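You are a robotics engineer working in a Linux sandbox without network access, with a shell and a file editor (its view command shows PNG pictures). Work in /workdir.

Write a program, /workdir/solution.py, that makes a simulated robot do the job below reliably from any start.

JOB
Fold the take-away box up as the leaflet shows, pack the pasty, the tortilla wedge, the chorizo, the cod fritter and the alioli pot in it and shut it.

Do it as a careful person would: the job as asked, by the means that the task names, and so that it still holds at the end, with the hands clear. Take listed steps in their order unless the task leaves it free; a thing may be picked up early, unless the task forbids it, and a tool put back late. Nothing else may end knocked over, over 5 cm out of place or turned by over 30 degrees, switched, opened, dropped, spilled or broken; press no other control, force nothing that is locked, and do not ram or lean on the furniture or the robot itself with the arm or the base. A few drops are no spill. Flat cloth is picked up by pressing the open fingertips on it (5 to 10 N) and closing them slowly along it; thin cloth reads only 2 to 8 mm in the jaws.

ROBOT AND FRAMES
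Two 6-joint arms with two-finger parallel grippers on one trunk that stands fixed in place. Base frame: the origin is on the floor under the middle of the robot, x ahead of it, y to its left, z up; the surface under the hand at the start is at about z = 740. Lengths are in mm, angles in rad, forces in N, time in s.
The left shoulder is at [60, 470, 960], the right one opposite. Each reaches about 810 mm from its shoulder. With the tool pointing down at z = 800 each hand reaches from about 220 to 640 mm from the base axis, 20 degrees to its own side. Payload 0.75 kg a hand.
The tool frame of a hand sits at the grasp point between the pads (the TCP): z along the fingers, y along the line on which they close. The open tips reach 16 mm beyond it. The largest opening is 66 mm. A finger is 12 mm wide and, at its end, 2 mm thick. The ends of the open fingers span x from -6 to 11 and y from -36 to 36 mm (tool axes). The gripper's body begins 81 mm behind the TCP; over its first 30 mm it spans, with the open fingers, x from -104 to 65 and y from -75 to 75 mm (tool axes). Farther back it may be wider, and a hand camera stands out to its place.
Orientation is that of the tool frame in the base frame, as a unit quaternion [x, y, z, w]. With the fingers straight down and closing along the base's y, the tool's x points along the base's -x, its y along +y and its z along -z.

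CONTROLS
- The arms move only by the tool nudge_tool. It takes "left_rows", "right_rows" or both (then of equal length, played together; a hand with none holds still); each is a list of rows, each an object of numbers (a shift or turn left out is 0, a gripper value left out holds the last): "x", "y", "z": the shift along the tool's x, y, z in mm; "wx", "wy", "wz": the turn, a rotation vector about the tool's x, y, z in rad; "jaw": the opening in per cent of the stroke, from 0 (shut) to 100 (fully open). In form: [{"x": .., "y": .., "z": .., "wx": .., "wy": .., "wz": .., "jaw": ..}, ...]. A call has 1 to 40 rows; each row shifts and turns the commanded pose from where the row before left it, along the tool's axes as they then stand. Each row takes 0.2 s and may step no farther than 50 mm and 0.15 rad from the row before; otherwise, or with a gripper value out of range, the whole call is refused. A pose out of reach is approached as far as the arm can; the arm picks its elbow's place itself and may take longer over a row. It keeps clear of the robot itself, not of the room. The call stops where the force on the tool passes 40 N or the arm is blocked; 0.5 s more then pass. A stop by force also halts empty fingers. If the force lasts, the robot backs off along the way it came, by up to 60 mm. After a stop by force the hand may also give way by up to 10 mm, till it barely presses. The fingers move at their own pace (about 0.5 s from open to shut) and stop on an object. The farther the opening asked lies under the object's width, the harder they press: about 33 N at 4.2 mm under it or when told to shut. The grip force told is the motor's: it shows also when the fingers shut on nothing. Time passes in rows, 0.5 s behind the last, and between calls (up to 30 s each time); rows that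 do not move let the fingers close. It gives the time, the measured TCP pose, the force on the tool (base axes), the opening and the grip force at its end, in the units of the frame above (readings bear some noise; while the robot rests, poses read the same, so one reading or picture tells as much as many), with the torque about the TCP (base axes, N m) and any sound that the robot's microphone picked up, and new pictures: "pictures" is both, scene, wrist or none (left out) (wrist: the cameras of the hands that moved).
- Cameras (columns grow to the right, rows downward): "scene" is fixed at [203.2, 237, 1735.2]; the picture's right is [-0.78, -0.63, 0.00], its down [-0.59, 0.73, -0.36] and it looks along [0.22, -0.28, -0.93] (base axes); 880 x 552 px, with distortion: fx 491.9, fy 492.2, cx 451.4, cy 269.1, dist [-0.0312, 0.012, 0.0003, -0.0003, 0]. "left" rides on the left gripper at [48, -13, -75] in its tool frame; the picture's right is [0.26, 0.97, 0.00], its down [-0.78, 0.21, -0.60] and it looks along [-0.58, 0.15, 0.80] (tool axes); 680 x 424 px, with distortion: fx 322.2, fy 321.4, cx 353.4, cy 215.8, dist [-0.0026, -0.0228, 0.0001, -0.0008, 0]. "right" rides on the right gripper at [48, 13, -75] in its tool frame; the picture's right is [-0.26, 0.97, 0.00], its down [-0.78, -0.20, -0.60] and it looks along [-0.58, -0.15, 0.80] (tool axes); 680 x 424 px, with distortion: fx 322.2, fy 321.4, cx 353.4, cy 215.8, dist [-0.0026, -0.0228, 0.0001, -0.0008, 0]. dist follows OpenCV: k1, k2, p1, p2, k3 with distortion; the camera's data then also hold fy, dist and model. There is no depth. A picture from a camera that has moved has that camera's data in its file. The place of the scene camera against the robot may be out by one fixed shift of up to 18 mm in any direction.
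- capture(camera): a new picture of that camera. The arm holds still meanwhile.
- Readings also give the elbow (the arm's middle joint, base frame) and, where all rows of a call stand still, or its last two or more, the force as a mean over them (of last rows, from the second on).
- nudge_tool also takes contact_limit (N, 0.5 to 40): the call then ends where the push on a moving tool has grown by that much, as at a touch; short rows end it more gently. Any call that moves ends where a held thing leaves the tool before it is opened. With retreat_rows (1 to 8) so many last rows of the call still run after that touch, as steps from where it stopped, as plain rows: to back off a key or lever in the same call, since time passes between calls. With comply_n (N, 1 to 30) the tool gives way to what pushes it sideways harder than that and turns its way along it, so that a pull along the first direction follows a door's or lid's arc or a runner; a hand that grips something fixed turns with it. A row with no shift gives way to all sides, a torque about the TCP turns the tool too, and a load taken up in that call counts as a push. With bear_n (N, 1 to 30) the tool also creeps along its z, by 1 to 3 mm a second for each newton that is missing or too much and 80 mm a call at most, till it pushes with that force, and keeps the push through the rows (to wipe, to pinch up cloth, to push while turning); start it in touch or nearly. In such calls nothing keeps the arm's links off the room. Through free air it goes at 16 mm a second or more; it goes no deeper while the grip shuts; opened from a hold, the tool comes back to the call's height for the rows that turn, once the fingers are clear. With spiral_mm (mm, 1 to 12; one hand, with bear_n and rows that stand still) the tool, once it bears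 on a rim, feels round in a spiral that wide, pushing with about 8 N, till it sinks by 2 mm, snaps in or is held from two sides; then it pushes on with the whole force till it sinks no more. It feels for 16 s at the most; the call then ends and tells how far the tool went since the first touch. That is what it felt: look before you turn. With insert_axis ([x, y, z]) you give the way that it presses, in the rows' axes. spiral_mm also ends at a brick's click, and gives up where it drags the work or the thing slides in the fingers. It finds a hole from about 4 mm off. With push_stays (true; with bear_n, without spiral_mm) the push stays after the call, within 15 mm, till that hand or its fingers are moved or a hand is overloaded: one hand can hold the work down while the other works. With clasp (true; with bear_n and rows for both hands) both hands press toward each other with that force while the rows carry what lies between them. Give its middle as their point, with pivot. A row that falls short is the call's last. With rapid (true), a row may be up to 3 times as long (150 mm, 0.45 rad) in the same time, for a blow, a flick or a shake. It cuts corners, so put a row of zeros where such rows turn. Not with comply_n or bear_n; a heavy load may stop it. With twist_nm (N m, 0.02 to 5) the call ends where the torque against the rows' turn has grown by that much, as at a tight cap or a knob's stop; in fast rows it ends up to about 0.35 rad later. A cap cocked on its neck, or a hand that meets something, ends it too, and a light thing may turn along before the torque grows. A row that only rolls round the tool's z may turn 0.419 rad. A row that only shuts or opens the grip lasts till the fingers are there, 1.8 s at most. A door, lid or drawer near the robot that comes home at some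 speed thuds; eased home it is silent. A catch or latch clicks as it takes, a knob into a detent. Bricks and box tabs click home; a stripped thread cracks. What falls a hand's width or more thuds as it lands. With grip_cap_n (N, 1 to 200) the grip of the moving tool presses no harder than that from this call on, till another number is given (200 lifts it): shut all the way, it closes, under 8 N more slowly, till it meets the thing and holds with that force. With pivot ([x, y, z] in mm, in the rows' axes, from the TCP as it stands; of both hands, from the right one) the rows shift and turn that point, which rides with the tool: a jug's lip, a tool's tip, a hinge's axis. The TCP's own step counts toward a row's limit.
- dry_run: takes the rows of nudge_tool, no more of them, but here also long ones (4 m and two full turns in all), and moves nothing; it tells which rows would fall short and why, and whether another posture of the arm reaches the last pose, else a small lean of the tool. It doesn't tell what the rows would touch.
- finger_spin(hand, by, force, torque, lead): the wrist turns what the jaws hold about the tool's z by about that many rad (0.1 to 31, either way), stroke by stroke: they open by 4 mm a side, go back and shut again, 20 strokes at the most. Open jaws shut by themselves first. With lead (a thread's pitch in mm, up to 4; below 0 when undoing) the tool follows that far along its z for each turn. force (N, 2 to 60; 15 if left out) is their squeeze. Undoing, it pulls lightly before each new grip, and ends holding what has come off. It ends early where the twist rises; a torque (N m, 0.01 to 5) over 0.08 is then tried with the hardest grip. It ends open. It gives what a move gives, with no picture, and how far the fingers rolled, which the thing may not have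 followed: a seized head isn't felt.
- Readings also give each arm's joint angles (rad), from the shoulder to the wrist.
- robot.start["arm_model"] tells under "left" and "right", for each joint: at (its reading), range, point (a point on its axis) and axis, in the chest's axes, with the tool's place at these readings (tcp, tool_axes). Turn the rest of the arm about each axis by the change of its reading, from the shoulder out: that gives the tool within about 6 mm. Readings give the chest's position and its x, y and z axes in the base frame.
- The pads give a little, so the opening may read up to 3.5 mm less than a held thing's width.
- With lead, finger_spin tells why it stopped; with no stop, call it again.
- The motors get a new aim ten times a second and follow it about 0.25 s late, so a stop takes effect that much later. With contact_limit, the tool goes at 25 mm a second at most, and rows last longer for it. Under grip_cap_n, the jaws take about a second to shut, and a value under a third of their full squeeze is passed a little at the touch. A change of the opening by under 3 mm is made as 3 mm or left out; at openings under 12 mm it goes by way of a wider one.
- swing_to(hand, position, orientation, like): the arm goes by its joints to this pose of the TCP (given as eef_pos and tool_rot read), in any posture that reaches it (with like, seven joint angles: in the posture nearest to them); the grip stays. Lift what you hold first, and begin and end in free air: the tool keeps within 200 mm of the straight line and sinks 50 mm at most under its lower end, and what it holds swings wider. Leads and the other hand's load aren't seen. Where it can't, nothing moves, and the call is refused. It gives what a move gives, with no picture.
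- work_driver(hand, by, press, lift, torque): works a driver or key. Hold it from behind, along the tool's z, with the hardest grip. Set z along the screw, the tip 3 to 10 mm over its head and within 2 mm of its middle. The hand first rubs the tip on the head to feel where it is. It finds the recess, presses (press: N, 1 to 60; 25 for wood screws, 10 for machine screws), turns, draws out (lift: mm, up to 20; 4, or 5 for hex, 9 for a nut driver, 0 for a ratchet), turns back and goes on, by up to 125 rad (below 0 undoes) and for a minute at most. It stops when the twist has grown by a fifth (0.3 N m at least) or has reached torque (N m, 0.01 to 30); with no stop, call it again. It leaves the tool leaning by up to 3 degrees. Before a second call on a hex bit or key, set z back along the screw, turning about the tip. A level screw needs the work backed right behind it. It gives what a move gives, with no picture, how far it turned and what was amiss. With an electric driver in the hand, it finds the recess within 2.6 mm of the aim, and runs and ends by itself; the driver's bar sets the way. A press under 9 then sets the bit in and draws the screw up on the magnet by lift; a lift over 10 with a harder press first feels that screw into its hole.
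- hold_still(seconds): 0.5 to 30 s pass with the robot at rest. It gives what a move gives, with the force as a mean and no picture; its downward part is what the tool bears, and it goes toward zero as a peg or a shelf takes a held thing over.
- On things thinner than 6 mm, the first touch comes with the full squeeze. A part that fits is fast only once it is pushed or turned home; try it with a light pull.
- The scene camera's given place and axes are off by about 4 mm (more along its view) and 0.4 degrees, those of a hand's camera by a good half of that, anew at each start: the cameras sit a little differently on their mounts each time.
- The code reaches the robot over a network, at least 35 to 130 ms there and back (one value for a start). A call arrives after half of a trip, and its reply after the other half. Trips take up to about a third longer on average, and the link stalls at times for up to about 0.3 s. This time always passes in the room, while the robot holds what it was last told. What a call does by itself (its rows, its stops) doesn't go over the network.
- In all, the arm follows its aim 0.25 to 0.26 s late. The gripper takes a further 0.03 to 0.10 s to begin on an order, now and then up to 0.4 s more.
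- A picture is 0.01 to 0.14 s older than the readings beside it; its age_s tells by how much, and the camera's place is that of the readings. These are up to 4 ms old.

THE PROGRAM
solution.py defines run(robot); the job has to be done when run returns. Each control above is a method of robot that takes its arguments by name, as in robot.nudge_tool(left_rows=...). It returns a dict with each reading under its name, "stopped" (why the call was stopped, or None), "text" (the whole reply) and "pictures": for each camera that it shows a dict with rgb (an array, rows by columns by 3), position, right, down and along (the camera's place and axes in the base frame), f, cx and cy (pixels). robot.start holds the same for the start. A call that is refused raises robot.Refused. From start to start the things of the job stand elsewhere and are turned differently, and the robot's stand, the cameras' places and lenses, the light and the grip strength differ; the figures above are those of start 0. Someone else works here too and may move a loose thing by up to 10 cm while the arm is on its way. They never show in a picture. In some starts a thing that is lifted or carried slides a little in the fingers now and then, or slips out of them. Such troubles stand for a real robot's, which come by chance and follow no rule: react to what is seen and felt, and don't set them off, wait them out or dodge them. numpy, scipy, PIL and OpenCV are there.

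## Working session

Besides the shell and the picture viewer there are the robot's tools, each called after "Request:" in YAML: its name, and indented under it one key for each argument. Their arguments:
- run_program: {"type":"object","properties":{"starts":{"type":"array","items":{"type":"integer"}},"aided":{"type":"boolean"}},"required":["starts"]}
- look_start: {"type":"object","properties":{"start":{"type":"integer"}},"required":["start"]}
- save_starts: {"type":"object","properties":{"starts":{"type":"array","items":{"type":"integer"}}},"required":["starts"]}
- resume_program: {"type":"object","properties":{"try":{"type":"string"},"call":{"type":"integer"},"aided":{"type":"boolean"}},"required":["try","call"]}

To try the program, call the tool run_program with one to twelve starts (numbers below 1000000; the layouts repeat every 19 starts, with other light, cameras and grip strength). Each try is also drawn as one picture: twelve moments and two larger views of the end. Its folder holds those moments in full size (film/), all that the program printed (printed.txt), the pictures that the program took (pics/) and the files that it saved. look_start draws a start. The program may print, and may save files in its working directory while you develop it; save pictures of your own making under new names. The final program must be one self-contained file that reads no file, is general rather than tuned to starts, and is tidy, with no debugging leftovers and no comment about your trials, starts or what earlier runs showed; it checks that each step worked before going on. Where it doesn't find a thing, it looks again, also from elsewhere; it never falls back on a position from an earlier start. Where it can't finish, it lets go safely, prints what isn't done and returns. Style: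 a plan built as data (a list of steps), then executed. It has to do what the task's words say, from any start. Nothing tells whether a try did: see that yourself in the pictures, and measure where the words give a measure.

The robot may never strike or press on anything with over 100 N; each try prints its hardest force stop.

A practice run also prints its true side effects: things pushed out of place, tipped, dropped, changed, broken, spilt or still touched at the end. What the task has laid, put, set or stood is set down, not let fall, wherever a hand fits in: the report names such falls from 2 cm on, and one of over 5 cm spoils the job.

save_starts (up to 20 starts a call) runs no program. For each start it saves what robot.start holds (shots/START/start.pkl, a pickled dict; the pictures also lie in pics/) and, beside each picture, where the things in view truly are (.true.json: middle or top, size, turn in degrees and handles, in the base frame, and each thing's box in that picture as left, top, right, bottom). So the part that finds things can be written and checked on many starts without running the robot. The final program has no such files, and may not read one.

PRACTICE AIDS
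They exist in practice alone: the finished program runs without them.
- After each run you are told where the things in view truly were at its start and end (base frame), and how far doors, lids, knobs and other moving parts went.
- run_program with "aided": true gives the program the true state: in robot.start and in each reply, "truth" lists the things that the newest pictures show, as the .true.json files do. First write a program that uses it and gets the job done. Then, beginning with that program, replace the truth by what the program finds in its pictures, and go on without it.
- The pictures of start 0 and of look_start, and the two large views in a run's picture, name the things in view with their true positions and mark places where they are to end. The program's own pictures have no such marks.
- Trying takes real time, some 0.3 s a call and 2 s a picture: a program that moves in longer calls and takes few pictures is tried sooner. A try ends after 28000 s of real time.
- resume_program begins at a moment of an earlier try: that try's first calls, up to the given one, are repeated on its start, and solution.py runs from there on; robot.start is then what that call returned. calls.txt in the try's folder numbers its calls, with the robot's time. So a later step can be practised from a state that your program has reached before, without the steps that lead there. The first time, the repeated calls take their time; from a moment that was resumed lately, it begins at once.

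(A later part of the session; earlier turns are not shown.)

View /tmp/packed114.png

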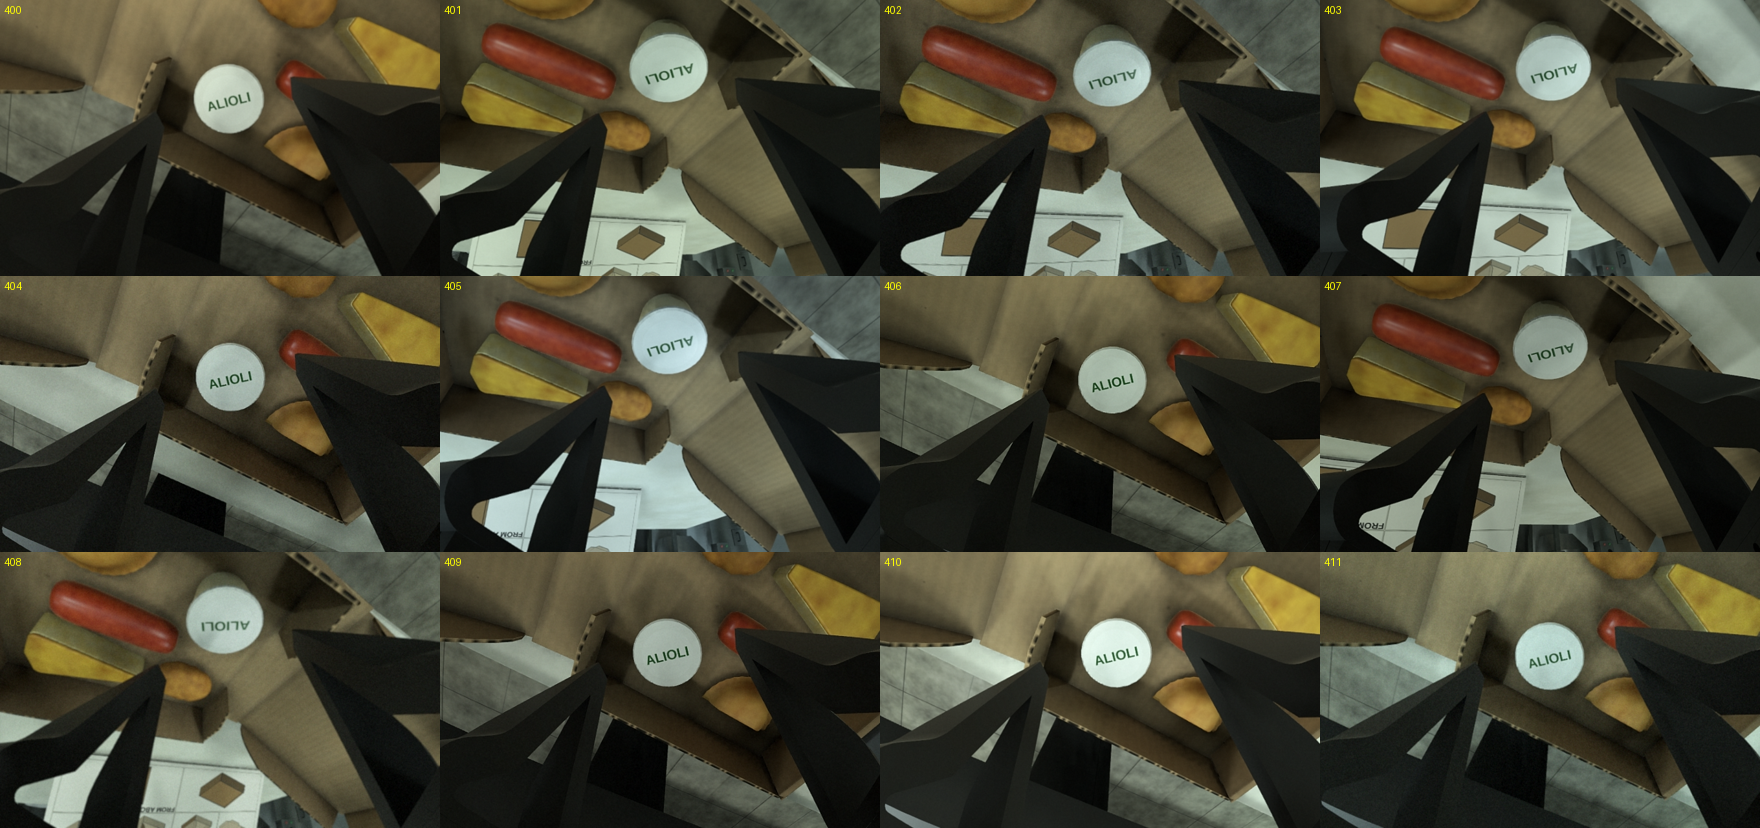

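Request:
run_program:
  starts: [412,413,414,415,416,417,418,419,420,421,422,423]

```text
start 412: the program ran to its end; ended at 1172 s after 445 calls; force stops 0; side effects: none; picture: runs/115_start412/film.png
truly, at the start (base frame, mm): take-away box middle [492.0, 364.0, 741.0], turned -175.0 degrees; pasty middle [328.0, -155.0, 754.0], turned -86.0 degrees; take-away box inside top [492.0, 362.0, 743.0], turned -175.0 degrees; tortilla wedge middle [390.0, -155.0, 757.0], turned -90.0 degrees; chorizo middle [452.0, -155.0, 756.0], turned -96.0 degrees; cod fritter middle [510.0, -155.0, 758.0], turned -82.0 degrees; alioli pot middle [572.0, -155.0, 759.0], turned -90.0 degrees; take-away box right back ear middle [382.0, 229.0, 741.0], turned to 0.0 degrees (shut 90.0, open 0.0); take-away box back wall middle [502.0, 238.0, 741.0], turned to -0.0 degrees (shut 90.0, open 0.0); take-away box right side middle [371.0, 354.0, 741.0], turned to 0.0 degrees (shut 90.0, open 0.0); take-away box right lid wing middle [402.0, 106.0, 741.0], turned to 0.0 degrees (shut 90.0, open 0.0); take-away box lid middle [512.0, 118.0, 741.0], turned to 0.0 degrees (shut 90.0, open 0.0); black order tray middle [450.0, -155.0, 746.0], turned -90.0 degrees; take-away box left back ear middle [622.0, 249.0, 741.0], turned to 0.0 degrees (shut 90.0, open 0.0); take-away box right front ear middle [361.0, 481.0, 741.0], turned to -0.0 degrees (shut 90.0, open 0.0); take-away box left lid wing middle [623.0, 124.0, 741.0], turned to 0.0 degrees (shut 90.0, open 0.0)
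truly, at the end (base frame, mm): take-away box inside top [379.0, 29.0, 743.0], turned -2.0 degrees; take-away box back wall middle [382.0, 129.0, 766.0], turned to 88.8 degrees (shut 90.0, open 0.0); take-away box lid middle [380.0, 33.0, 786.0], turned to 93.2 degrees (shut 90.0, open 0.0); take-away box left lid wing middle [289.0, 33.0, 767.0], turned to 94.4 degrees (shut 90.0, open 0.0); take-away box left side middle [283.0, 30.0, 766.0], turned to 89.5 degrees (shut 90.0, open 0.0); take-away box right lid wing middle [472.0, 28.0, 767.0], turned to 87.8 degrees (shut 90.0, open 0.0); take-away box right side middle [476.0, 24.0, 766.0], turned to 89.5 degrees (shut 90.0, open 0.0); take-away box wall top middle [377.0, -71.0, 790.0], turned to 81.1 degrees (shut 90.0, open 0.0); take-away box inner wall middle [377.0, -68.0, 767.0], turned to 98.0 degrees (shut 90.0, open 0.0); take-away box lid flap middle [377.0, -64.0, 763.0], turned to 86.8 degrees (shut 90.0, open 0.0); take-away box front wall middle [376.0, -75.0, 766.0], turned to 89.5 degrees (shut 90.0, open 0.0); black order tray middle [445.0, -155.0, 746.0], turned -90.0 degrees; mince ball middle [585.0, -739.0, 893.0], turned -90.0 degrees; fork drawer middle [420.0, -753.0, 736.0], slid to 0.0 (shut 0.0, open 352.0); side plate middle [605.0, -765.0, 874.0], turned -90.0 degrees
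truly, parts that move: take-away box right back ear turns from 90 (shut) to 0 (open) degrees: 0 at the start, -8 to 152.4 on the way, 91.3 at the end; take-away box back wall turns from 90 (shut) to 0 (open) degrees: -0 at the start, -0.8 to 90.5 on the way, 88.8 at the end; take-away box right side turns from 90 (shut) to 0 (open) degrees: 0 at the start, 0 to 139.7 on the way, 89.5 at the end; take-away box right lid wing turns from 90 (shut) to 0 (open) degrees: 0 at the start, 0 to 156.2 on the way, 87.8 at the end; take-away box lid turns from 90 (shut) to 0 (open) degrees: 0 at the start, 0 to 93.2 on the way, 93.2 at the end; take-away box left back ear turns from 90 (shut) to 0 (open) degrees: 0 at the start, -0.9 to 147.7 on the way, 91.3 at the end; take-away box right front ear turns from 90 (shut) to 0 (open) degrees: -0 at the start, -7.7 to 154.8 on the way, 89.6 at the end; take-away box left lid wing turns from 90 (shut) to 0 (open) degrees: 0 at the start, -0.1 to 160.3 on the way, 94.4 at the end
Trying to pack the chorizo: stopped in row 5 (right hand): the held thing left the tool; the commanded pose is now the measured one.
The box is folded, packed and shut.

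start 413: the program ran to its end; ended at 1180 s after 429 calls; force stops 0; side effects: none; picture: runs/115_start413/film.png
truly, at the start (base frame, mm): take-away box middle [438.0, 315.0, 741.0], turned 177.0 degrees; pasty middle [278.0, -205.0, 754.0], turned -86.0 degrees; take-away box inside top [438.0, 313.0, 743.0], turned 177.0 degrees; tortilla wedge middle [340.0, -205.0, 757.0], turned -90.0 degrees; chorizo middle [402.0, -205.0, 756.0], turned -96.0 degrees; cod fritter middle [460.0, -205.0, 758.0], turned -82.0 degrees; alioli pot middle [522.0, -205.0, 759.0], turned -90.0 degrees; black order tray middle [400.0, -205.0, 746.0], turned -90.0 degrees; take-away box right lid wing middle [313.0, 72.0, 741.0], turned to 0.0 degrees (shut 90.0, open 0.0); take-away box right back ear middle [311.0, 196.0, 741.0], turned to 0.0 degrees (shut 90.0, open 0.0); take-away box lid middle [424.0, 69.0, 741.0], turned to 0.0 degrees (shut 90.0, open 0.0); take-away box back wall middle [431.0, 189.0, 741.0], turned to -0.0 degrees (shut 90.0, open 0.0); take-away box lid flap middle [418.0, -47.0, 741.0], turned to 0.0 degrees (shut 90.0, open 0.0); take-away box right side middle [317.0, 321.0, 741.0], turned to 0.0 degrees (shut 90.0, open 0.0); take-away box left lid wing middle [535.0, 59.0, 741.0], turned to 0.0 degrees (shut 90.0, open 0.0); take-away box left back ear middle [551.0, 183.0, 741.0], turned to 0.0 degrees (shut 90.0, open 0.0)
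truly, at the end (base frame, mm): take-away box middle [366.0, 19.0, 741.0], turned -2.0 degrees; take-away box inside top [366.0, 21.0, 743.0], turned -2.0 degrees; take-away box lid middle [366.0, 26.0, 790.0], turned to 92.3 degrees (shut 90.0, open 0.0); take-away box back wall middle [369.0, 122.0, 766.0], turned to 87.4 degrees (shut 90.0, open 0.0); take-away box left lid wing middle [276.0, 26.0, 771.0], turned to 95.4 degrees (shut 90.0, open 0.0); take-away box left side middle [269.0, 23.0, 766.0], turned to 89.5 degrees (shut 90.0, open 0.0); take-away box right lid wing middle [458.0, 20.0, 771.0], turned to 91.1 degrees (shut 90.0, open 0.0); black order tray middle [403.0, -205.0, 746.0], turned -90.0 degrees; take-away box right side middle [463.0, 16.0, 766.0], turned to 89.5 degrees (shut 90.0, open 0.0); take-away box wall top middle [362.0, -79.0, 790.0], turned to 82.6 degrees (shut 90.0, open 0.0); take-away box lid flap middle [363.0, -71.0, 771.0], turned to 87.2 degrees (shut 90.0, open 0.0); take-away box inner wall middle [363.0, -76.0, 767.0], turned to 96.5 degrees (shut 90.0, open 0.0); take-away box front wall middle [362.0, -83.0, 766.0], turned to 89.4 degrees (shut 90.0, open 0.0); mince ball middle [535.0, -789.0, 893.0], turned -90.0 degrees; box leaflet middle [708.0, 146.0, 873.0], turned -100.0 degrees; side plate middle [555.0, -815.0, 874.0], turned -90.0 degrees
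truly, parts that move: take-away box right lid wing turns from 90 (shut) to 0 (open) degrees: 0 at the start, 0 to 158.2 on the way, 91.1 at the end; take-away box right back ear turns from 90 (shut) to 0 (open) degrees: 0 at the start, -8.6 to 148.5 on the way, 89.4 at the end; take-away box lid turns from 90 (shut) to 0 (open) degrees: 0 at the start, 0 to 92.3 on the way, 92.3 at the end; take-away box back wall turns from 90 (shut) to 0 (open) degrees: -0 at the start, -0.2 to 90.5 on the way, 87.4 at the end; take-away box lid flap turns from 90 (shut) to 0 (open) degrees: 0 at the start, -10.4 to 136.3 on the way, 87.2 at the end; take-away box right side turns from 90 (shut) to 0 (open) degrees: 0 at the start, 0 to 140 on the way, 89.5 at the end; take-away box left lid wing turns from 90 (shut) to 0 (open) degrees: 0 at the start, 0 to 161.6 on the way, 95.4 at the end; take-away box left back ear turns from 90 (shut) to 0 (open) degrees: 0 at the start, -0.9 to 147.2 on the way, 89.4 at the end
The box is folded, packed and shut.

start 414: the program ran to its end; ended at 1156 s after 407 calls; force stops 0; side effects: none; picture: runs/115_start414/film.png
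truly, at the start (base frame, mm): take-away box middle [536.0, 232.0, 741.0], turned 171.0 degrees; pasty middle [378.0, -305.0, 754.0], turned -86.0 degrees; take-away box inside top [536.0, 230.0, 743.0], turned 171.0 degrees; tortilla wedge middle [440.0, -305.0, 757.0], turned -90.0 degrees; chorizo middle [502.0, -305.0, 756.0], turned -96.0 degrees; cod fritter middle [560.0, -305.0, 758.0], turned -82.0 degrees; alioli pot middle [622.0, -305.0, 759.0], turned -90.0 degrees; take-away box right lid wing middle [389.0, 1.0, 741.0], turned to 0.0 degrees (shut 90.0, open 0.0); take-away box right back ear middle [398.0, 126.0, 741.0], turned to 0.0 degrees (shut 90.0, open 0.0); black order tray middle [500.0, -305.0, 746.0], turned -90.0 degrees; take-away box lid middle [499.0, -12.0, 741.0], turned to 0.0 degrees (shut 90.0, open 0.0); take-away box back wall middle [517.0, 107.0, 741.0], turned to -0.0 degrees (shut 90.0, open 0.0); take-away box right side middle [417.0, 249.0, 741.0], turned to 0.0 degrees (shut 90.0, open 0.0); take-away box lid flap middle [482.0, -127.0, 741.0], turned to 0.0 degrees (shut 90.0, open 0.0); take-away box left lid wing middle [608.0, -32.0, 741.0], turned to 0.0 degrees (shut 90.0, open 0.0); take-away box left back ear middle [636.0, 90.0, 741.0], turned to 0.0 degrees (shut 90.0, open 0.0)
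truly, at the end (base frame, mm): take-away box middle [382.0, 22.0, 741.0], turned -2.0 degrees; take-away box inside top [382.0, 24.0, 743.0], turned -2.0 degrees; take-away box lid middle [382.0, 29.0, 787.0], turned to 93.9 degrees (shut 90.0, open 0.0); take-away box back wall middle [385.0, 125.0, 766.0], turned to 87.5 degrees (shut 90.0, open 0.0); black order tray middle [503.0, -304.0, 746.0], turned -90.0 degrees; take-away box left lid wing middle [291.0, 29.0, 768.0], turned to 91.7 degrees (shut 90.0, open 0.0); take-away box left side middle [285.0, 25.0, 766.0], turned to 89.5 degrees (shut 90.0, open 0.0); take-away box right lid wing middle [474.0, 24.0, 768.0], turned to 91.0 degrees (shut 90.0, open 0.0); take-away box right side middle [479.0, 19.0, 766.0], turned to 89.5 degrees (shut 90.0, open 0.0); take-away box wall top middle [379.0, -76.0, 790.0], turned to 80.7 degrees (shut 90.0, open 0.0); take-away box inner wall middle [379.0, -73.0, 767.0], turned to 98.3 degrees (shut 90.0, open 0.0); take-away box front wall middle [379.0, -80.0, 766.0], turned to 89.5 degrees (shut 90.0, open 0.0)
truly, parts that move: take-away box right lid wing turns from 90 (shut) to 0 (open) degrees: 0 at the start, 0 to 157.8 on the way, 91 at the end; take-away box right back ear turns from 90 (shut) to 0 (open) degrees: 0 at the start, -7.5 to 147.7 on the way, 89.4 at the end; take-away box lid turns from 90 (shut) to 0 (open) degrees: 0 at the start, 0 to 93.9 on the way, 93.9 at the end; take-away box back wall turns from 90 (shut) to 0 (open) degrees: -0 at the start, -0.7 to 90.5 on the way, 87.5 at the end; take-away box right side turns from 90 (shut) to 0 (open) degrees: 0 at the start, 0 to 139.5 on the way, 89.5 at the end; take-away box lid flap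 turns from 90 (shut) to 0 (open) degrees: 0 at the start, -9 to 135.9 on the way, 85.8 at the end; take-away box left lid wing turns from 90 (shut) to 0 (open) degrees: 0 at the start, 0 to 160.1 on the way, 91.7 at the end; take-away box left back ear turns from 90 (shut) to 0 (open) degrees: 0 at the start, -0.9 to 145.6 on the way, 89.4 at the end
The box is folded, packed and shut.

start 415: the program ran to its end; ended at 1239 s after 462 calls; force stops 0; side effects: none; picture: runs/115_start415/film.png
truly, at the start (base frame, mm): take-away box middle [419.0, 214.0, 741.0], turned 169.0 degrees; pasty middle [278.0, -305.0, 754.0], turned -86.0 degrees; take-away box inside top [419.0, 212.0, 743.0], turned 169.0 degrees; tortilla wedge middle [340.0, -305.0, 757.0], turned -90.0 degrees; chorizo middle [402.0, -305.0, 756.0], turned -96.0 degrees; cod fritter middle [460.0, -305.0, 758.0], turned -82.0 degrees; alioli pot middle [522.0, -305.0, 759.0], turned -90.0 degrees; take-away box back wall middle [396.0, 90.0, 741.0], turned to -0.0 degrees (shut 90.0, open 0.0); take-away box right back ear middle [278.0, 113.0, 741.0], turned to 0.0 degrees (shut 90.0, open 0.0); take-away box lid middle [374.0, -29.0, 741.0], turned to 0.0 degrees (shut 90.0, open 0.0); take-away box right lid wing middle [265.0, -11.0, 741.0], turned to 0.0 degrees (shut 90.0, open 0.0); black order tray middle [400.0, -305.0, 746.0], turned -90.0 degrees; take-away box right side middle [301.0, 236.0, 741.0], turned to 0.0 degrees (shut 90.0, open 0.0); take-away box left back ear middle [515.0, 68.0, 741.0], turned to 0.0 degrees (shut 90.0, open 0.0); take-away box lid flap middle [353.0, -143.0, 741.0], turned to 0.0 degrees (shut 90.0, open 0.0); take-away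 box left lid wing middle [483.0, -52.0, 741.0], turned to 0.0 degrees (shut 90.0, open 0.0)
truly, at the end (base frame, mm): take-away box inside top [378.0, 22.0, 743.0], turned -1.0 degrees; black order tray middle [401.0, -305.0, 746.0], turned -90.0 degrees; take-away box lid middle [378.0, 28.0, 790.0], turned to 92.2 degrees (shut 90.0, open 0.0); take-away box back wall middle [381.0, 123.0, 766.0], turned to 87.3 degrees (shut 90.0, open 0.0); take-away box left lid wing middle [287.0, 27.0, 771.0], turned to 92.2 degrees (shut 90.0, open 0.0); take-away box left side middle [281.0, 23.0, 766.0], turned to 89.5 degrees (shut 90.0, open 0.0); take-away box right lid wing middle [470.0, 22.0, 771.0], turned to 90.2 degrees (shut 90.0, open 0.0); take-away box right side middle [475.0, 18.0, 766.0], turned to 89.5 degrees (shut 90.0, open 0.0); take-away box wall top middle [376.0, -78.0, 790.0], turned to 81.5 degrees (shut 90.0, open 0.0); take-away box lid flap middle [376.0, -70.0, 771.0], turned to 87.3 degrees (shut 90.0, open 0.0); take-away box inner wall middle [376.0, -74.0, 767.0], turned to 97.5 degrees (shut 90.0, open 0.0); burger press plunger middle [560.0, -720.0, 1042.0], slid to -0.0 (shut 0.0, open 85.0); take-away box front wall middle [376.0, -81.0, 766.0], turned to 89.5 degrees (shut 90.0, open 0.0); box leaflet middle [673.0, 43.0, 873.0], turned -94.0 degrees
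truly, parts that move: take-away box back wall turns from 90 (shut) to 0 (open) degrees: -0 at the start, -0.1 to 90.5 on the way, 87.3 at the end; take-away box right back ear turns from 90 (shut) to 0 (open) degrees: 0 at the start, -8.6 to 154.8 on the way, 89.4 at the end; take-away box lid turns from 90 (shut) to 0 (open) degrees: 0 at the start, 0 to 92.2 on the way, 92.2 at the end; take-away box right lid wing turns from 90 (shut) to 0 (open) degrees: 0 at the start, 0 to 156.5 on the way, 90.2 at the end; take-away box right side turns from 90 (shut) to 0 (open) degrees: 0 at the start, 0 to 140 on the way, 89.5 at the end; take-away box left back ear turns from 90 (shut) to 0 (open) degrees: 0 at the start, -1 to 145.1 on the way, 89.4 at the end; take-away box lid flap turns from 90 (shut) to 0 (open) degrees: 0 at the start, -11.4 to 136.5 on the way, 87.3 at the end; take-away box left lid wing turns from 90 (shut) to 0 (open) degrees: 0 at the start, 0 to 161.4 on the way, 92.2 at the end
Trying to pack the tortilla wedge: the tortilla wedge is no longer under the hand.
Trying to pack the tortilla wedge: the tortilla wedge is no longer under the hand.
The box is folded, packed and shut.

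start 416: the program ran to its end; ended at 1136 s after 413 calls; force stops 0; side effects: none; picture: runs/115_start416/film.png
truly, at the start (base frame, mm): take-away box middle [506.0, 210.0, 741.0], turned -179.0 degrees; pasty middle [328.0, -305.0, 754.0], turned -86.0 degrees; take-away box inside top [506.0, 208.0, 743.0], turned -179.0 degrees; tortilla wedge middle [390.0, -305.0, 757.0], turned -90.0 degrees; chorizo middle [452.0, -305.0, 756.0], turned -96.0 degrees; cod fritter middle [510.0, -305.0, 758.0], turned -82.0 degrees; alioli pot middle [572.0, -305.0, 759.0], turned -90.0 degrees; black order tray middle [450.0, -305.0, 746.0], turned -90.0 degrees; take-away box right back ear middle [387.0, 83.0, 741.0], turned to 0.0 degrees (shut 90.0, open 0.0); take-away box right lid wing middle [399.0, -41.0, 741.0], turned to 0.0 degrees (shut 90.0, open 0.0); take-away box right side middle [386.0, 208.0, 741.0], turned to 0.0 degrees (shut 90.0, open 0.0); take-away box back wall middle [508.0, 84.0, 741.0], turned to -0.0 degrees (shut 90.0, open 0.0); take-away box lid flap middle [511.0, -153.0, 741.0], turned to 0.0 degrees (shut 90.0, open 0.0); take-away box lid middle [509.0, -37.0, 741.0], turned to 0.0 degrees (shut 90.0, open 0.0); take-away box right front ear middle [384.0, 335.0, 741.0], turned to -0.0 degrees (shut 90.0, open 0.0); burger press plunger middle [610.0, -720.0, 1042.0], slid to -0.0 (shut 0.0, open 85.0)
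truly, at the end (base frame, mm): black order tray middle [450.0, -305.0, 746.0], turned -90.0 degrees; take-away box lid middle [374.0, 27.0, 789.0], turned to 92.6 degrees (shut 90.0, open 0.0); take-away box back wall middle [378.0, 123.0, 766.0], turned to 87.4 degrees (shut 90.0, open 0.0); take-away box left lid wing middle [283.0, 27.0, 771.0], turned to 91.0 degrees (shut 90.0, open 0.0); take-away box left side middle [277.0, 24.0, 766.0], turned to 89.5 degrees (shut 90.0, open 0.0); take-away box right lid wing middle [466.0, 21.0, 771.0], turned to 90.4 degrees (shut 90.0, open 0.0); take-away box right side middle [471.0, 17.0, 766.0], turned to 89.5 degrees (shut 90.0, open 0.0); take-away box wall top middle [371.0, -78.0, 790.0], turned to 80.9 degrees (shut 90.0, open 0.0); take-away box lid flap middle [371.0, -70.0, 770.0], turned to 87.0 degrees (shut 90.0, open 0.0); take-away box inner wall middle [371.0, -74.0, 767.0], turned to 98.1 degrees (shut 90.0, open 0.0); take-away box front wall middle [371.0, -81.0, 766.0], turned to 89.5 degrees (shut 90.0, open 0.0); burger press plunger middle [610.0, -720.0, 1042.0], slid to -0.0 (shut 0.0, open 85.0)
truly, parts that move: take-away box right back ear turns from 90 (shut) to 0 (open) degrees: 0 at the start, -7.8 to 154.8 on the way, 89.4 at the end; take-away box right lid wing turns from 90 (shut) to 0 (open) degrees: 0 at the start, -0.3 to 157.5 on the way, 90.4 at the end; take-away box right side turns from 90 (shut) to 0 (open) degrees: 0 at the start, 0 to 139.7 on the way, 89.5 at the end; take-away box back wall turns from 90 (shut) to 0 (open) degrees: -0 at the start, -0.2 to 90.5 on the way, 87.4 at the end; take-away box lid flap turns from 90 (shut) to 0 (open) degrees: 0 at the start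, -9.6 to 135.9 on the way, 87 at the end; take-away box lid turns from 90 (shut) to 0 (open) degrees: 0 at the start, 0 to 92.7 on the way, 92.6 at the end; take-away box right front ear turns from 90 (shut) to 0 (open) degrees: -0 at the start, -7.5 to 154.6 on the way, 89.6 at the end; burger press plunger slides from 0 (shut) to 85 (open) mm: -0 at the start, -0 to -0 on the way, -0 at the end
The box is folded, packed and shut.

start 417: the program ran to its end; ended at 1049 s after 398 calls; force stops 0; side effects: none; picture: runs/115_start417/film.png
truly, at the start (base frame, mm): take-away box middle [491.0, 247.0, 741.0], turned -178.0 degrees; pasty middle [328.0, -255.0, 754.0], turned -86.0 degrees; take-away box inside top [491.0, 246.0, 743.0], turned -178.0 degrees; tortilla wedge middle [390.0, -255.0, 757.0], turned -90.0 degrees; chorizo middle [452.0, -255.0, 756.0], turned -96.0 degrees; cod fritter middle [510.0, -255.0, 758.0], turned -82.0 degrees; alioli pot middle [572.0, -255.0, 759.0], turned -90.0 degrees; black order tray middle [450.0, -255.0, 746.0], turned -90.0 degrees; take-away box right lid wing middle [387.0, -5.0, 741.0], turned to 0.0 degrees (shut 90.0, open 0.0); take-away box right back ear middle [374.0, 119.0, 741.0], turned to 0.0 degrees (shut 90.0, open 0.0); take-away box lid middle [498.0, 1.0, 741.0], turned to 0.0 degrees (shut 90.0, open 0.0); take-away box back wall middle [495.0, 122.0, 741.0], turned to -0.0 degrees (shut 90.0, open 0.0); take-away box lid flap middle [501.0, -115.0, 741.0], turned to 0.0 degrees (shut 90.0, open 0.0); take-away box right side middle [371.0, 244.0, 741.0], turned to 0.0 degrees (shut 90.0, open 0.0); take-away box left lid wing middle [609.0, 1.0, 741.0], turned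 to 0.0 degrees (shut 90.0, open 0.0); take-away box left back ear middle [615.0, 126.0, 741.0], turned to 0.0 degrees (shut 90.0, open 0.0)
truly, at the end (base frame, mm): take-away box middle [374.0, 20.0, 741.0], turned -2.0 degrees; pasty middle [327.0, -15.0, 753.0], turned -92.0 degrees; take-away box inside top [374.0, 21.0, 743.0], turned -2.0 degrees; tortilla wedge middle [390.0, -255.0, 757.0], turned -90.0 degrees; chorizo middle [452.0, -255.0, 756.0], turned -96.0 degrees; cod fritter middle [510.0, -255.0, 758.0], turned -82.0 degrees; alioli pot middle [572.0, -255.0, 759.0], turned -90.0 degrees; black order tray middle [450.0, -255.0, 746.0], turned -90.0 degrees; take-away box wall top middle [370.0, -79.0, 790.0], turned to 80.6 degrees (shut 90.0, open 0.0); take-away box front wall middle [370.0, -82.0, 766.0], turned to 89.5 degrees (shut 90.0, open 0.0); take-away box right front ear middle [438.0, -81.0, 766.0], turned to 89.6 degrees (shut 90.0, open 0.0); take-away box lid flap middle [386.0, 323.0, 876.0], turned to 77.2 degrees (shut 90.0, open 0.0); take-away box inner wall middle [370.0, -75.0, 767.0], turned to 98.4 degrees (shut 90.0, open 0.0); take-away box left lid wing middle [291.0, 245.0, 822.0], turned to 91.5 degrees (shut 90.0, open 0.0); take-away box right lid wing middle [474.0, 238.0, 822.0], turned to 90.7 degrees (shut 90.0, open 0.0); take-away box lid middle [383.0, 249.0, 804.0], turned to 21.2 degrees (shut 90.0, open 0.0)
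truly, parts that move: take-away box right lid wing turns from 90 (shut) to 0 (open) degrees: 0 at the start, 0 to 157.4 on the way, 90.7 at the end; take-away box right back ear turns from 90 (shut) to 0 (open) degrees: 0 at the start, -6.5 to 151 on the way, 86 at the end; take-away box lid turns from 90 (shut) to 0 (open) degrees: 0 at the start, 0 to 56.5 on the way, 21.2 at the end; take-away box back wall turns from 90 (shut) to 0 (open) degrees: -0 at the start, -0.3 to 44.5 on the way, 12.1 at the end; take-away box lid flap turns from 90 (shut) to 0 (open) degrees: 0 at the start, -9.3 to 136.1 on the way, 77.2 at the end; take-away box right side turns from 90 (shut) to 0 (open) degrees: 0 at the start, 0 to 138.8 on the way, 88.7 at the end; take-away box left lid wing turns from 90 (shut) to 0 (open) degrees: 0 at the start, 0 to 159 on the way, 91.5 at the end; take-away box left back ear turns from 90 (shut) to 0 (open) degrees: 0 at the start, -1 to 147.6 on the way, 84.5 at the end
Trying to pack the tortilla wedge: the tortilla wedge is no longer under the hand.
Trying to pack the tortilla wedge: the tortilla wedge is no longer under the hand.
Trying to pack the tortilla wedge: the tortilla wedge is no longer under the hand.
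Trying to pack the tortilla wedge: the tortilla wedge is no longer under the hand.
Gave up, as the tortilla wedge is no longer under the hand. Not done: pack the tortilla wedge, pack the chorizo, pack the cod fritter, pack the alioli pot, shut the box.

start 418: the program ran to its end; ended at 1196 s after 418 calls; force stops 0; side effects: none; picture: runs/115_start418/film.png
truly, at the start (base frame, mm): take-away box middle [458.0, 229.0, 741.0], turned 180.0 degrees; pasty middle [328.0, -305.0, 754.0], turned -86.0 degrees; take-away box inside top [458.0, 227.0, 743.0], turned 180.0 degrees; tortilla wedge middle [390.0, -305.0, 757.0], turned -90.0 degrees; chorizo middle [452.0, -305.0, 756.0], turned -96.0 degrees; cod fritter middle [510.0, -305.0, 758.0], turned -82.0 degrees; alioli pot middle [572.0, -305.0, 759.0], turned -90.0 degrees; black order tray middle [450.0, -305.0, 746.0], turned -90.0 degrees; take-away box right lid wing middle [347.0, -20.0, 741.0], turned to 0.0 degrees (shut 90.0, open 0.0); take-away box right back ear middle [338.0, 104.0, 741.0], turned to 0.0 degrees (shut 90.0, open 0.0); take-away box lid flap middle [458.0, -133.0, 741.0], turned to 0.0 degrees (shut 90.0, open 0.0); take-away box lid middle [458.0, -17.0, 741.0], turned to 0.0 degrees (shut 90.0, open 0.0); take-away box back wall middle [458.0, 103.0, 741.0], turned to -0.0 degrees (shut 90.0, open 0.0); take-away box right side middle [338.0, 229.0, 741.0], turned to 0.0 degrees (shut 90.0, open 0.0); take-away box left lid wing middle [569.0, -21.0, 741.0], turned to 0.0 degrees (shut 90.0, open 0.0); take-away box left back ear middle [578.0, 104.0, 741.0], turned to 0.0 degrees (shut 90.0, open 0.0)
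truly, at the end (base frame, mm): take-away box inside top [375.0, 26.0, 743.0], turned -1.0 degrees; black order tray middle [455.0, -304.0, 746.0], turned -90.0 degrees; take-away box back wall middle [377.0, 127.0, 766.0], turned to 87.5 degrees (shut 90.0, open 0.0); take-away box lid middle [375.0, 31.0, 787.0], turned to 94.0 degrees (shut 90.0, open 0.0); take-away box left lid wing middle [283.0, 30.0, 768.0], turned to 91.8 degrees (shut 90.0, open 0.0); take-away box left side middle [278.0, 26.0, 766.0], turned to 89.5 degrees (shut 90.0, open 0.0); take-away box right lid wing middle [467.0, 27.0, 768.0], turned to 90.3 degrees (shut 90.0, open 0.0); take-away box right side middle [471.0, 22.0, 766.0], turned to 89.5 degrees (shut 90.0, open 0.0); take-away box wall top middle [373.0, -74.0, 790.0], turned to 80.8 degrees (shut 90.0, open 0.0); take-away box lid flap middle [373.0, -66.0, 765.0], turned to 85.7 degrees (shut 90.0, open 0.0); take-away box inner wall middle [373.0, -71.0, 767.0], turned to 98.2 degrees (shut 90.0, open 0.0); take-away box front wall middle [373.0, -78.0, 766.0], turned to 89.5 degrees (shut 90.0, open 0.0); box leaflet middle [738.0, 71.0, 873.0], turned -93.0 degrees
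truly, parts that move: take-away box right lid wing turns from 90 (shut) to 0 (open) degrees: 0 at the start, -0.1 to 157.1 on the way, 90.3 at the end; take-away box right back ear turns from 90 (shut) to 0 (open) degrees: 0 at the start, -9.6 to 150.2 on the way, 89.4 at the end; take-away box lid flap turns from 90 (shut) to 0 (open) degrees: 0 at the start, -10.1 to 136.6 on the way, 85.7 at the end; take-away box lid turns from 90 (shut) to 0 (open) degrees: 0 at the start, 0 to 94 on the way, 94 at the end; take-away box back wall turns from 90 (shut) to 0 (open) degrees: -0 at the start, -0.1 to 90.5 on the way, 87.5 at the end; take-away box right side turns from 90 (shut) to 0 (open) degrees: 0 at the start, 0 to 140.5 on the way, 89.5 at the end; take-away box left lid wing turns from 90 (shut) to 0 (open) degrees: 0 at the start, 0 to 159.9 on the way, 91.8 at the end; take-away box left back ear turns from 90 (shut) to 0 (open) degrees: 0 at the start, -1 to 141.2 on the way, 89.4 at the end
The box is folded, packed and shut.

start 419: the program ran to its end; ended at 1160 s after 417 calls; force stops 0; side effects: none; picture: runs/115_start419/film.png
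truly, at the start (base frame, mm): take-away box middle [506.0, 265.0, 741.0], turned 179.0 degrees; pasty middle [378.0, -255.0, 754.0], turned -86.0 degrees; take-away box inside top [506.0, 263.0, 743.0], turned 179.0 degrees; tortilla wedge middle [440.0, -255.0, 757.0], turned -90.0 degrees; chorizo middle [502.0, -255.0, 756.0], turned -96.0 degrees; cod fritter middle [560.0, -255.0, 758.0], turned -82.0 degrees; alioli pot middle [622.0, -255.0, 759.0], turned -90.0 degrees; take-away box right back ear middle [383.0, 142.0, 741.0], turned to 0.0 degrees (shut 90.0, open 0.0); take-away box right lid wing middle [391.0, 17.0, 741.0], turned to 0.0 degrees (shut 90.0, open 0.0); black order tray middle [500.0, -255.0, 746.0], turned -90.0 degrees; take-away box right side middle [385.0, 267.0, 741.0], turned to 0.0 degrees (shut 90.0, open 0.0); take-away box lid flap middle [500.0, -97.0, 741.0], turned to 0.0 degrees (shut 90.0, open 0.0); take-away box back wall middle [504.0, 139.0, 741.0], turned to -0.0 degrees (shut 90.0, open 0.0); take-away box lid middle [502.0, 19.0, 741.0], turned to 0.0 degrees (shut 90.0, open 0.0); take-away box right front ear middle [388.0, 394.0, 741.0], turned to -0.0 degrees (shut 90.0, open 0.0); take-away box left back ear middle [624.0, 138.0, 741.0], turned to 0.0 degrees (shut 90.0, open 0.0)
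truly, at the end (base frame, mm): take-away box inside top [387.0, 24.0, 743.0], turned -1.0 degrees; take-away box lid middle [387.0, 29.0, 789.0], turned to 92.7 degrees (shut 90.0, open 0.0); take-away box back wall middle [388.0, 125.0, 766.0], turned to 87.4 degrees (shut 90.0, open 0.0); take-away box left lid wing middle [294.0, 27.0, 770.0], turned to 88.6 degrees (shut 90.0, open 0.0); take-away box left side middle [290.0, 24.0, 766.0], turned to 89.5 degrees (shut 90.0, open 0.0); black order tray middle [500.0, -255.0, 746.0], turned -90.0 degrees; take-away box right lid wing middle [478.0, 24.0, 770.0], turned to 90.7 degrees (shut 90.0, open 0.0); take-away box right side middle [483.0, 20.0, 766.0], turned to 89.5 degrees (shut 90.0, open 0.0); take-away box wall top middle [385.0, -76.0, 790.0], turned to 80.7 degrees (shut 90.0, open 0.0); take-away box lid flap middle [385.0, -68.0, 770.0], turned to 87.0 degrees (shut 90.0, open 0.0); take-away box inner wall middle [385.0, -73.0, 767.0], turned to 98.3 degrees (shut 90.0, open 0.0); take-away box front wall middle [385.0, -80.0, 766.0], turned to 89.5 degrees (shut 90.0, open 0.0)
truly, parts that move: take-away box right back ear turns from 90 (shut) to 0 (open) degrees: 0 at the start, -7.3 to 155.1 on the way, 89.4 at the end; take-away box right lid wing turns from 90 (shut) to 0 (open) degrees: 0 at the start, 0 to 157.9 on the way, 90.7 at the end; take-away box right side turns from 90 (shut) to 0 (open) degrees: 0 at the start, 0 to 139.4 on the way, 89.5 at the end; take-away box lid flap turns from 90 (shut) to 0 (open) degrees: 0 at the start, -8.6 to 135.7 on the way, 87 at the end; take-away box back wall turns from 90 (shut) to 0 (open) degrees: -0 at the start, -0 to 90.6 on the way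, 87.4 at the end; take-away box lid turns from 90 (shut) to 0 (open) degrees: 0 at the start, 0 to 92.7 on the way, 92.7 at the end; take-away box right front ear turns from 90 (shut) to 0 (open) degrees: -0 at the start, -7.1 to 154.5 on the way, 89.6 at the end; take-away box left back ear turns from 90 (shut) to 0 (open) degrees: 0 at the start, -1 to 143.7 on the way, 89.4 at the end
The box is folded, packed and shut.

start 420: the program ran to its end; ended at 1114 s after 420 calls; force stops 0; side effects: none; picture: runs/115_start420/film.png
truly, at the start (base frame, mm): take-away box middle [540.0, 314.0, 741.0], turned 167.0 degrees; pasty middle [378.0, -205.0, 754.0], turned -86.0 degrees; take-away box inside top [539.0, 313.0, 743.0], turned 167.0 degrees; tortilla wedge middle [440.0, -205.0, 757.0], turned -90.0 degrees; chorizo middle [502.0, -205.0, 756.0], turned -96.0 degrees; cod fritter middle [560.0, -205.0, 758.0], turned -82.0 degrees; alioli pot middle [622.0, -205.0, 759.0], turned -90.0 degrees; take-away box right lid wing middle [375.0, 96.0, 741.0], turned to 0.0 degrees (shut 90.0, open 0.0); take-away box right back ear middle [394.0, 220.0, 741.0], turned to 0.0 degrees (shut 90.0, open 0.0); take-away box lid middle [484.0, 74.0, 741.0], turned to 0.0 degrees (shut 90.0, open 0.0); black order tray middle [500.0, -205.0, 746.0], turned -90.0 degrees; take-away box lid flap middle [457.0, -39.0, 741.0], turned to 0.0 degrees (shut 90.0, open 0.0); take-away box back wall middle [511.0, 192.0, 741.0], turned to -0.0 degrees (shut 90.0, open 0.0); take-away box left lid wing middle [591.0, 46.0, 741.0], turned to 0.0 degrees (shut 90.0, open 0.0); take-away box right side middle [422.0, 342.0, 741.0], turned to 0.0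 degrees (shut 90.0, open 0.0); take-away box left back ear middle [628.0, 165.0, 741.0], turned to 0.0 degrees (shut 90.0, open 0.0)
truly, at the end (base frame, mm): take-away box middle [373.0, 17.0, 741.0], turned -2.0 degrees; take-away box inside top [373.0, 19.0, 743.0], turned -2.0 degrees; take-away box lid middle [373.0, 24.0, 789.0], turned to 93.0 degrees (shut 90.0, open 0.0); take-away box back wall middle [376.0, 120.0, 766.0], turned to 87.4 degrees (shut 90.0, open 0.0); take-away box left lid wing middle [281.0, 24.0, 770.0], turned to 89.2 degrees (shut 90.0, open 0.0); take-away box left side middle [276.0, 21.0, 766.0], turned to 89.4 degrees (shut 90.0, open 0.0); take-away box right lid wing middle [464.0, 18.0, 770.0], turned to 94.3 degrees (shut 90.0, open 0.0); take-away box right side middle [470.0, 14.0, 766.0], turned to 89.4 degrees (shut 90.0, open 0.0); take-away box wall top middle [370.0, -81.0, 790.0], turned to 88.4 degrees (shut 90.0, open 0.0); black order tray middle [499.0, -205.0, 746.0], turned -90.0 degrees; take-away box lid flap middle [370.0, -73.0, 768.0], turned to 86.6 degrees (shut 90.0, open 0.0); take-away box inner wall middle [370.0, -77.0, 766.0], turned to 90.7 degrees (shut 90.0, open 0.0); take-away box front wall middle [369.0, -84.0, 766.0], turned to 89.4 degrees (shut 90.0, open 0.0)
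truly, parts that move: take-away box right lid wing turns from 90 (shut) to 0 (open) degrees: 0 at the start, 0 to 160.1 on the way, 94.3 at the end; take-away box right back ear turns from 90 (shut) to 0 (open) degrees: 0 at the start, -8.7 to 154.7 on the way, 89.4 at the end; take-away box lid turns from 90 (shut) to 0 (open) degrees: 0 at the start, 0 to 93 on the way, 93 at the end; take-away box lid flap turns from 90 (shut) to 0 (open) degrees: 0 at the start, -9.3 to 135.4 on the way, 86.6 at the end; take-away box back wall turns from 90 (shut) to 0 (open) degrees: -0 at the start, -0.4 to 90.5 on the way, 87.4 at the end; take-away box left lid wing turns from 90 (shut) to 0 (open) degrees: 0 at the start, 0 to 158.5 on the way, 89.2 at the end; take-away box right side turns from 90 (shut) to 0 (open) degrees: 0 at the start, 0 to 140.1 on the way, 89.4 at the end; take-away box left back ear turns from 90 (shut) to 0 (open) degrees: 0 at the start, -0.9 to 142.3 on the way, 89.4 at the end
The box is folded, packed and shut.

start 421: the program ran to its end; ended at 1330 s after 505 calls; force stops 0; side effects: none; picture: runs/115_start421/film.png
truly, at the start (base frame, mm): take-away box middle [505.0, 277.0, 741.0], turned 177.0 degrees; pasty middle [378.0, -255.0, 754.0], turned -86.0 degrees; take-away box inside top [505.0, 275.0, 743.0], turned 177.0 degrees; tortilla wedge middle [440.0, -255.0, 757.0], turned -90.0 degrees; chorizo middle [502.0, -255.0, 756.0], turned -96.0 degrees; cod fritter middle [560.0, -255.0, 758.0], turned -82.0 degrees; alioli pot middle [622.0, -255.0, 759.0], turned -90.0 degrees; black order tray middle [500.0, -255.0, 746.0], turned -90.0 degrees; take-away box right back ear middle [379.0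, 157.0, 741.0], turned to 0.0 degrees (shut 90.0, open 0.0); take-away box lid flap middle [489.0, -85.0, 741.0], turned to 0.0 degrees (shut 90.0, open 0.0); take-away box right lid wing middle [383.0, 33.0, 741.0], turned to 0.0 degrees (shut 90.0, open 0.0); take-away box right side middle [384.0, 282.0, 741.0], turned to 0.0 degrees (shut 90.0, open 0.0); take-away box back wall middle [499.0, 151.0, 741.0], turned to -0.0 degrees (shut 90.0, open 0.0); take-away box lid middle [494.0, 31.0, 741.0], turned to 0.0 degrees (shut 90.0, open 0.0); take-away box left lid wing middle [604.0, 23.0, 741.0], turned to 0.0 degrees (shut 90.0, open 0.0); take-away box left back ear middle [619.0, 147.0, 741.0], turned to 0.0 degrees (shut 90.0, open 0.0)
truly, at the end (base frame, mm): take-away box inside top [379.0, 17.0, 743.0], turned -1.0 degrees; take-away box back wall middle [381.0, 118.0, 766.0], turned to 87.5 degrees (shut 90.0, open 0.0); take-away box lid middle [379.0, 23.0, 786.0], turned to 94.4 degrees (shut 90.0, open 0.0); take-away box left lid wing middle [288.0, 22.0, 767.0], turned to 93.9 degrees (shut 90.0, open 0.0); take-away box left side middle [282.0, 18.0, 766.0], turned to 89.6 degrees (shut 90.0, open 0.0); black order tray middle [500.0, -255.0, 746.0], turned -90.0 degrees; take-away box right lid wing middle [469.0, 18.0, 767.0], turned to 94.0 degrees (shut 90.0, open 0.0); take-away box right side middle [475.0, 13.0, 766.0], turned to 89.6 degrees (shut 90.0, open 0.0); take-away box wall top middle [376.0, -83.0, 790.0], turned to 81.1 degrees (shut 90.0, open 0.0); take-away box inner wall middle [376.0, -79.0, 767.0], turned to 97.9 degrees (shut 90.0, open 0.0); take-away box front wall middle [376.0, -86.0, 766.0], turned to 89.5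 degrees (shut 90.0, open 0.0); burger press plunger middle [660.0, -670.0, 1042.0], slid to -0.0 (shut 0.0, open 85.0)
truly, parts that move: take-away box right back ear turns from 90 (shut) to 0 (open) degrees: 0 at the start, -6.6 to 152.3 on the way, 89.4 at the end; take-away box lid flap turns from 90 (shut) to 0 (open) degrees: 0 at the start, -9.4 to 137 on the way, 85.3 at the end; take-away box right lid wing turns from 90 (shut) to 0 (open) degrees: 0 at the start, 0 to 157.9 on the way, 94 at the end; take-away box right side turns from 90 (shut) to 0 (open) degrees: 0 at the start, 0 to 138.8 on the way, 89.6 at the end; take-away box back wall turns from 90 (shut) to 0 (open) degrees: -0 at the start, -0.9 to 90.5 on the way, 87.5 at the end; take-away box lid turns from 90 (shut) to 0 (open) degrees: 0 at the start, 0 to 94.5 on the way, 94.4 at the end; take-away box left lid wing turns from 90 (shut) to 0 (open) degrees: 0 at the start, 0 to 159.1 on the way, 93.9 at the end; take-away box left back ear turns from 90 (shut) to 0 (open) degrees: 0 at the start, -1 to 143.6 on the way, 89.4 at the end
Trying to shut the box: the back stands at 102 degrees.
Trying to shut the box: the back stands at 106 degrees.
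The box is folded, packed and shut.

start 422: the program ran to its end; ended at 1455 s after 565 calls; force stops 0; side effects: none; picture: runs/115_start422/film.png
truly, at the start (base frame, mm): take-away box middle [473.0, 336.0, 741.0], turned 178.0 degrees; pasty middle [328.0, -205.0, 754.0], turned -86.0 degrees; take-away box inside top [473.0, 334.0, 743.0], turned 178.0 degrees; tortilla wedge middle [390.0, -205.0, 757.0], turned -90.0 degrees; chorizo middle [452.0, -205.0, 756.0], turned -96.0 degrees; cod fritter middle [510.0, -205.0, 758.0], turned -82.0 degrees; alioli pot middle [572.0, -205.0, 759.0], turned -90.0 degrees; take-away box right lid wing middle [351.0, 91.0, 741.0], turned to 0.0 degrees (shut 90.0, open 0.0); take-away box right back ear middle [347.0, 216.0, 741.0], turned to 0.0 degrees (shut 90.0, open 0.0); take-away box lid middle [462.0, 90.0, 741.0], turned to 0.0 degrees (shut 90.0, open 0.0); take-away box back wall middle [467.0, 210.0, 741.0], turned to -0.0 degrees (shut 90.0, open 0.0); take-away box lid flap middle [457.0, -26.0, 741.0], turned to 0.0 degrees (shut 90.0, open 0.0); take-away box right side middle [352.0, 341.0, 741.0], turned to 0.0 degrees (shut 90.0, open 0.0); black order tray middle [450.0, -205.0, 746.0], turned -90.0 degrees; take-away box left lid wing middle [573.0, 82.0, 741.0], turned to 0.0 degrees (shut 90.0, open 0.0); take-away box left back ear middle [588.0, 206.0, 741.0], turned to 0.0 degrees (shut 90.0, open 0.0)
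truly, at the end (base frame, mm): take-away box middle [371.0, 4.0, 741.0], turned -2.0 degrees; take-away box inside top [371.0, 6.0, 743.0], turned -2.0 degrees; burger press plunger middle [610.0, -620.0, 1042.0], slid to -0.0 (shut 0.0, open 85.0); take-away box back wall middle [375.0, 106.0, 766.0], turned to 87.5 degrees (shut 90.0, open 0.0); take-away box lid middle [371.0, 11.0, 786.0], turned to 94.4 degrees (shut 90.0, open 0.0); take-away box left lid wing middle [279.0, 12.0, 767.0], turned to 90.0 degrees (shut 90.0, open 0.0); take-away box right lid wing middle [462.0, 5.0, 767.0], turned to 93.7 degrees (shut 90.0, open 0.0); take-away box left side middle [275.0, 8.0, 766.0], turned to 89.6 degrees (shut 90.0, open 0.0); take-away box right side middle [468.0, 0.0, 766.0], turned to 89.6 degrees (shut 90.0, open 0.0); take-away box wall top middle [367.0, -95.0, 790.0], turned to 88.4 degrees (shut 90.0, open 0.0); take-away box lid flap middle [368.0, -86.0, 763.0], turned to 85.3 degrees (shut 90.0, open 0.0); take-away box inner wall middle [368.0, -91.0, 766.0], turned to 90.7 degrees (shut 90.0, open 0.0); take-away box front wall middle [367.0, -98.0, 766.0], turned to 89.4 degrees (shut 90.0, open 0.0); black order tray middle [451.0, -205.0, 746.0], turned -90.0 degrees
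truly, parts that move: take-away box right lid wing turns from 90 (shut) to 0 (open) degrees: 0 at the start, 0 to 158.9 on the way, 93.7 at the end; take-away box right back ear turns from 90 (shut) to 0 (open) degrees: 0 at the start, -9.1 to 149.4 on the way, 89.4 at the end; take-away box lid turns from 90 (shut) to 0 (open) degrees: 0 at the start, 0 to 94.5 on the way, 94.4 at the end; take-away box back wall turns from 90 (shut) to 0 (open) degrees: -0 at the start, -0.5 to 90.5 on the way, 87.5 at the end; take-away box lid flap turns from 90 (shut) to 0 (open) degrees: 0 at the start, -10.9 to 136.2 on the way, 85.3 at the end; take-away box right side turns from 90 (shut) to 0 (open) degrees: 0 at the start, 0 to 140.3 on the way, 89.6 at the end; take-away box left lid wing turns from 90 (shut) to 0 (open) degrees: 0 at the start, 0 to 159.6 on the way, 90 at the end; take-away box left back ear turns from 90 (shut) to 0 (open) degrees: 0 at the start, -0.9 to 144 on the way, 89.4 at the end
Trying to shut the box: the back stands at 81 degrees.
Trying to shut the box: the back stands at 80 degrees.
Trying to shut the box: the back stands at 80 degrees.
Trying to shut the box: the back stands at 80 degrees.
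Gave up, as the back stands at 80 degrees. Not done: shut the box.

start 423: the program ran to its end; ended at 1204 s after 447 calls; force stops 0; side effects: none; picture: runs/115_start423/film.png
truly, at the start (base frame, mm): take-away box middle [429.0, 267.0, 741.0], turned -179.0 degrees; pasty middle [278.0, -255.0, 754.0], turned -86.0 degrees; take-away box inside top [429.0, 265.0, 743.0], turned -179.0 degrees; tortilla wedge middle [340.0, -255.0, 757.0], turned -90.0 degrees; chorizo middle [402.0, -255.0, 756.0], turned -96.0 degrees; cod fritter middle [460.0, -255.0, 758.0], turned -82.0 degrees; alioli pot middle [522.0, -255.0, 759.0], turned -90.0 degrees; black order tray middle [400.0, -255.0, 746.0], turned -90.0 degrees; take-away box lid flap middle [436.0, -95.0, 741.0], turned to 0.0 degrees (shut 90.0, open 0.0); take-away box right lid wing middle [323.0, 15.0, 741.0], turned to 0.0 degrees (shut 90.0, open 0.0); take-away box right back ear middle [311.0, 139.0, 741.0], turned to 0.0 degrees (shut 90.0, open 0.0); take-away box lid middle [434.0, 21.0, 741.0], turned to 0.0 degrees (shut 90.0, open 0.0); take-away box back wall middle [431.0, 141.0, 741.0], turned to -0.0 degrees (shut 90.0, open 0.0); take-away box right side middle [308.0, 265.0, 741.0], turned to 0.0 degrees (shut 90.0, open 0.0); take-away box left lid wing middle [544.0, 19.0, 741.0], turned to 0.0 degrees (shut 90.0, open 0.0); take-away box left back ear middle [552.0, 144.0, 741.0], turned to 0.0 degrees (shut 90.0, open 0.0)
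truly, at the end (base frame, mm): take-away box middle [377.0, 17.0, 741.0], turned -1.0 degrees; take-away box inside top [377.0, 19.0, 743.0], turned -1.0 degrees; take-away box lid middle [377.0, 24.0, 789.0], turned to 92.7 degrees (shut 90.0, open 0.0); take-away box back wall middle [380.0, 120.0, 766.0], turned to 87.4 degrees (shut 90.0, open 0.0); black order tray middle [405.0, -255.0, 746.0], turned -90.0 degrees; take-away box left lid wing middle [287.0, 23.0, 770.0], turned to 95.8 degrees (shut 90.0, open 0.0); burger press plunger middle [560.0, -670.0, 1042.0], slid to -0.0 (shut 0.0, open 85.0); take-away box left side middle [281.0, 19.0, 766.0], turned to 89.4 degrees (shut 90.0, open 0.0); take-away box right lid wing middle [469.0, 19.0, 770.0], turned to 90.0 degrees (shut 90.0, open 0.0); take-away box right side middle [474.0, 15.0, 766.0], turned to 89.4 degrees (shut 90.0, open 0.0); take-away box wall top middle [375.0, -81.0, 790.0], turned to 82.2 degrees (shut 90.0, open 0.0); take-away box lid flap middle [375.0, -73.0, 769.0], turned to 86.9 degrees (shut 90.0, open 0.0); take-away box inner wall middle [375.0, -78.0, 767.0], turned to 96.9 degrees (shut 90.0, open 0.0); take-away box front wall middle [375.0, -85.0, 766.0], turned to 89.5 degrees (shut 90.0, open 0.0); box leaflet middle [672.0, 129.0, 873.0], turned -91.0 degrees
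truly, parts that move: take-away box lid flap turns from 90 (shut) to 0 (open) degrees: 0 at the start, -11.5 to 135.9 on the way, 86.9 at the end; take-away box right lid wing turns from 90 (shut) to 0 (open) degrees: 0 at the start, 0 to 156.6 on the way, 90 at the end; take-away box right back ear turns from 90 (shut) to 0 (open) degrees: 0 at the start, -6.8 to 150.8 on the way, 89.4 at the end; take-away box lid turns from 90 (shut) to 0 (open) degrees: 0 at the start, 0 to 92.7 on the way, 92.7 at the end; take-away box back wall turns from 90 (shut) to 0 (open) degrees: -0 at the start, -0.2 to 90.5 on the way, 87.4 at the end; take-away box right side turns from 90 (shut) to 0 (open) degrees: 0 at the start, 0 to 139 on the way, 89.4 at the end; take-away box left lid wing turns from 90 (shut) to 0 (open) degrees: 0 at the start, 0 to 162 on the way, 95.8 at the end; take-away box left back ear turns from 90 (shut) to 0 (open) degrees: 0 at the start, -1 to 146 on the way, 89.4 at the end
Trying to pack the pasty: stopped in row 6 (right hand): the held thing left the tool; the commanded pose is now the measured one.
The box is folded, packed and shut.
```

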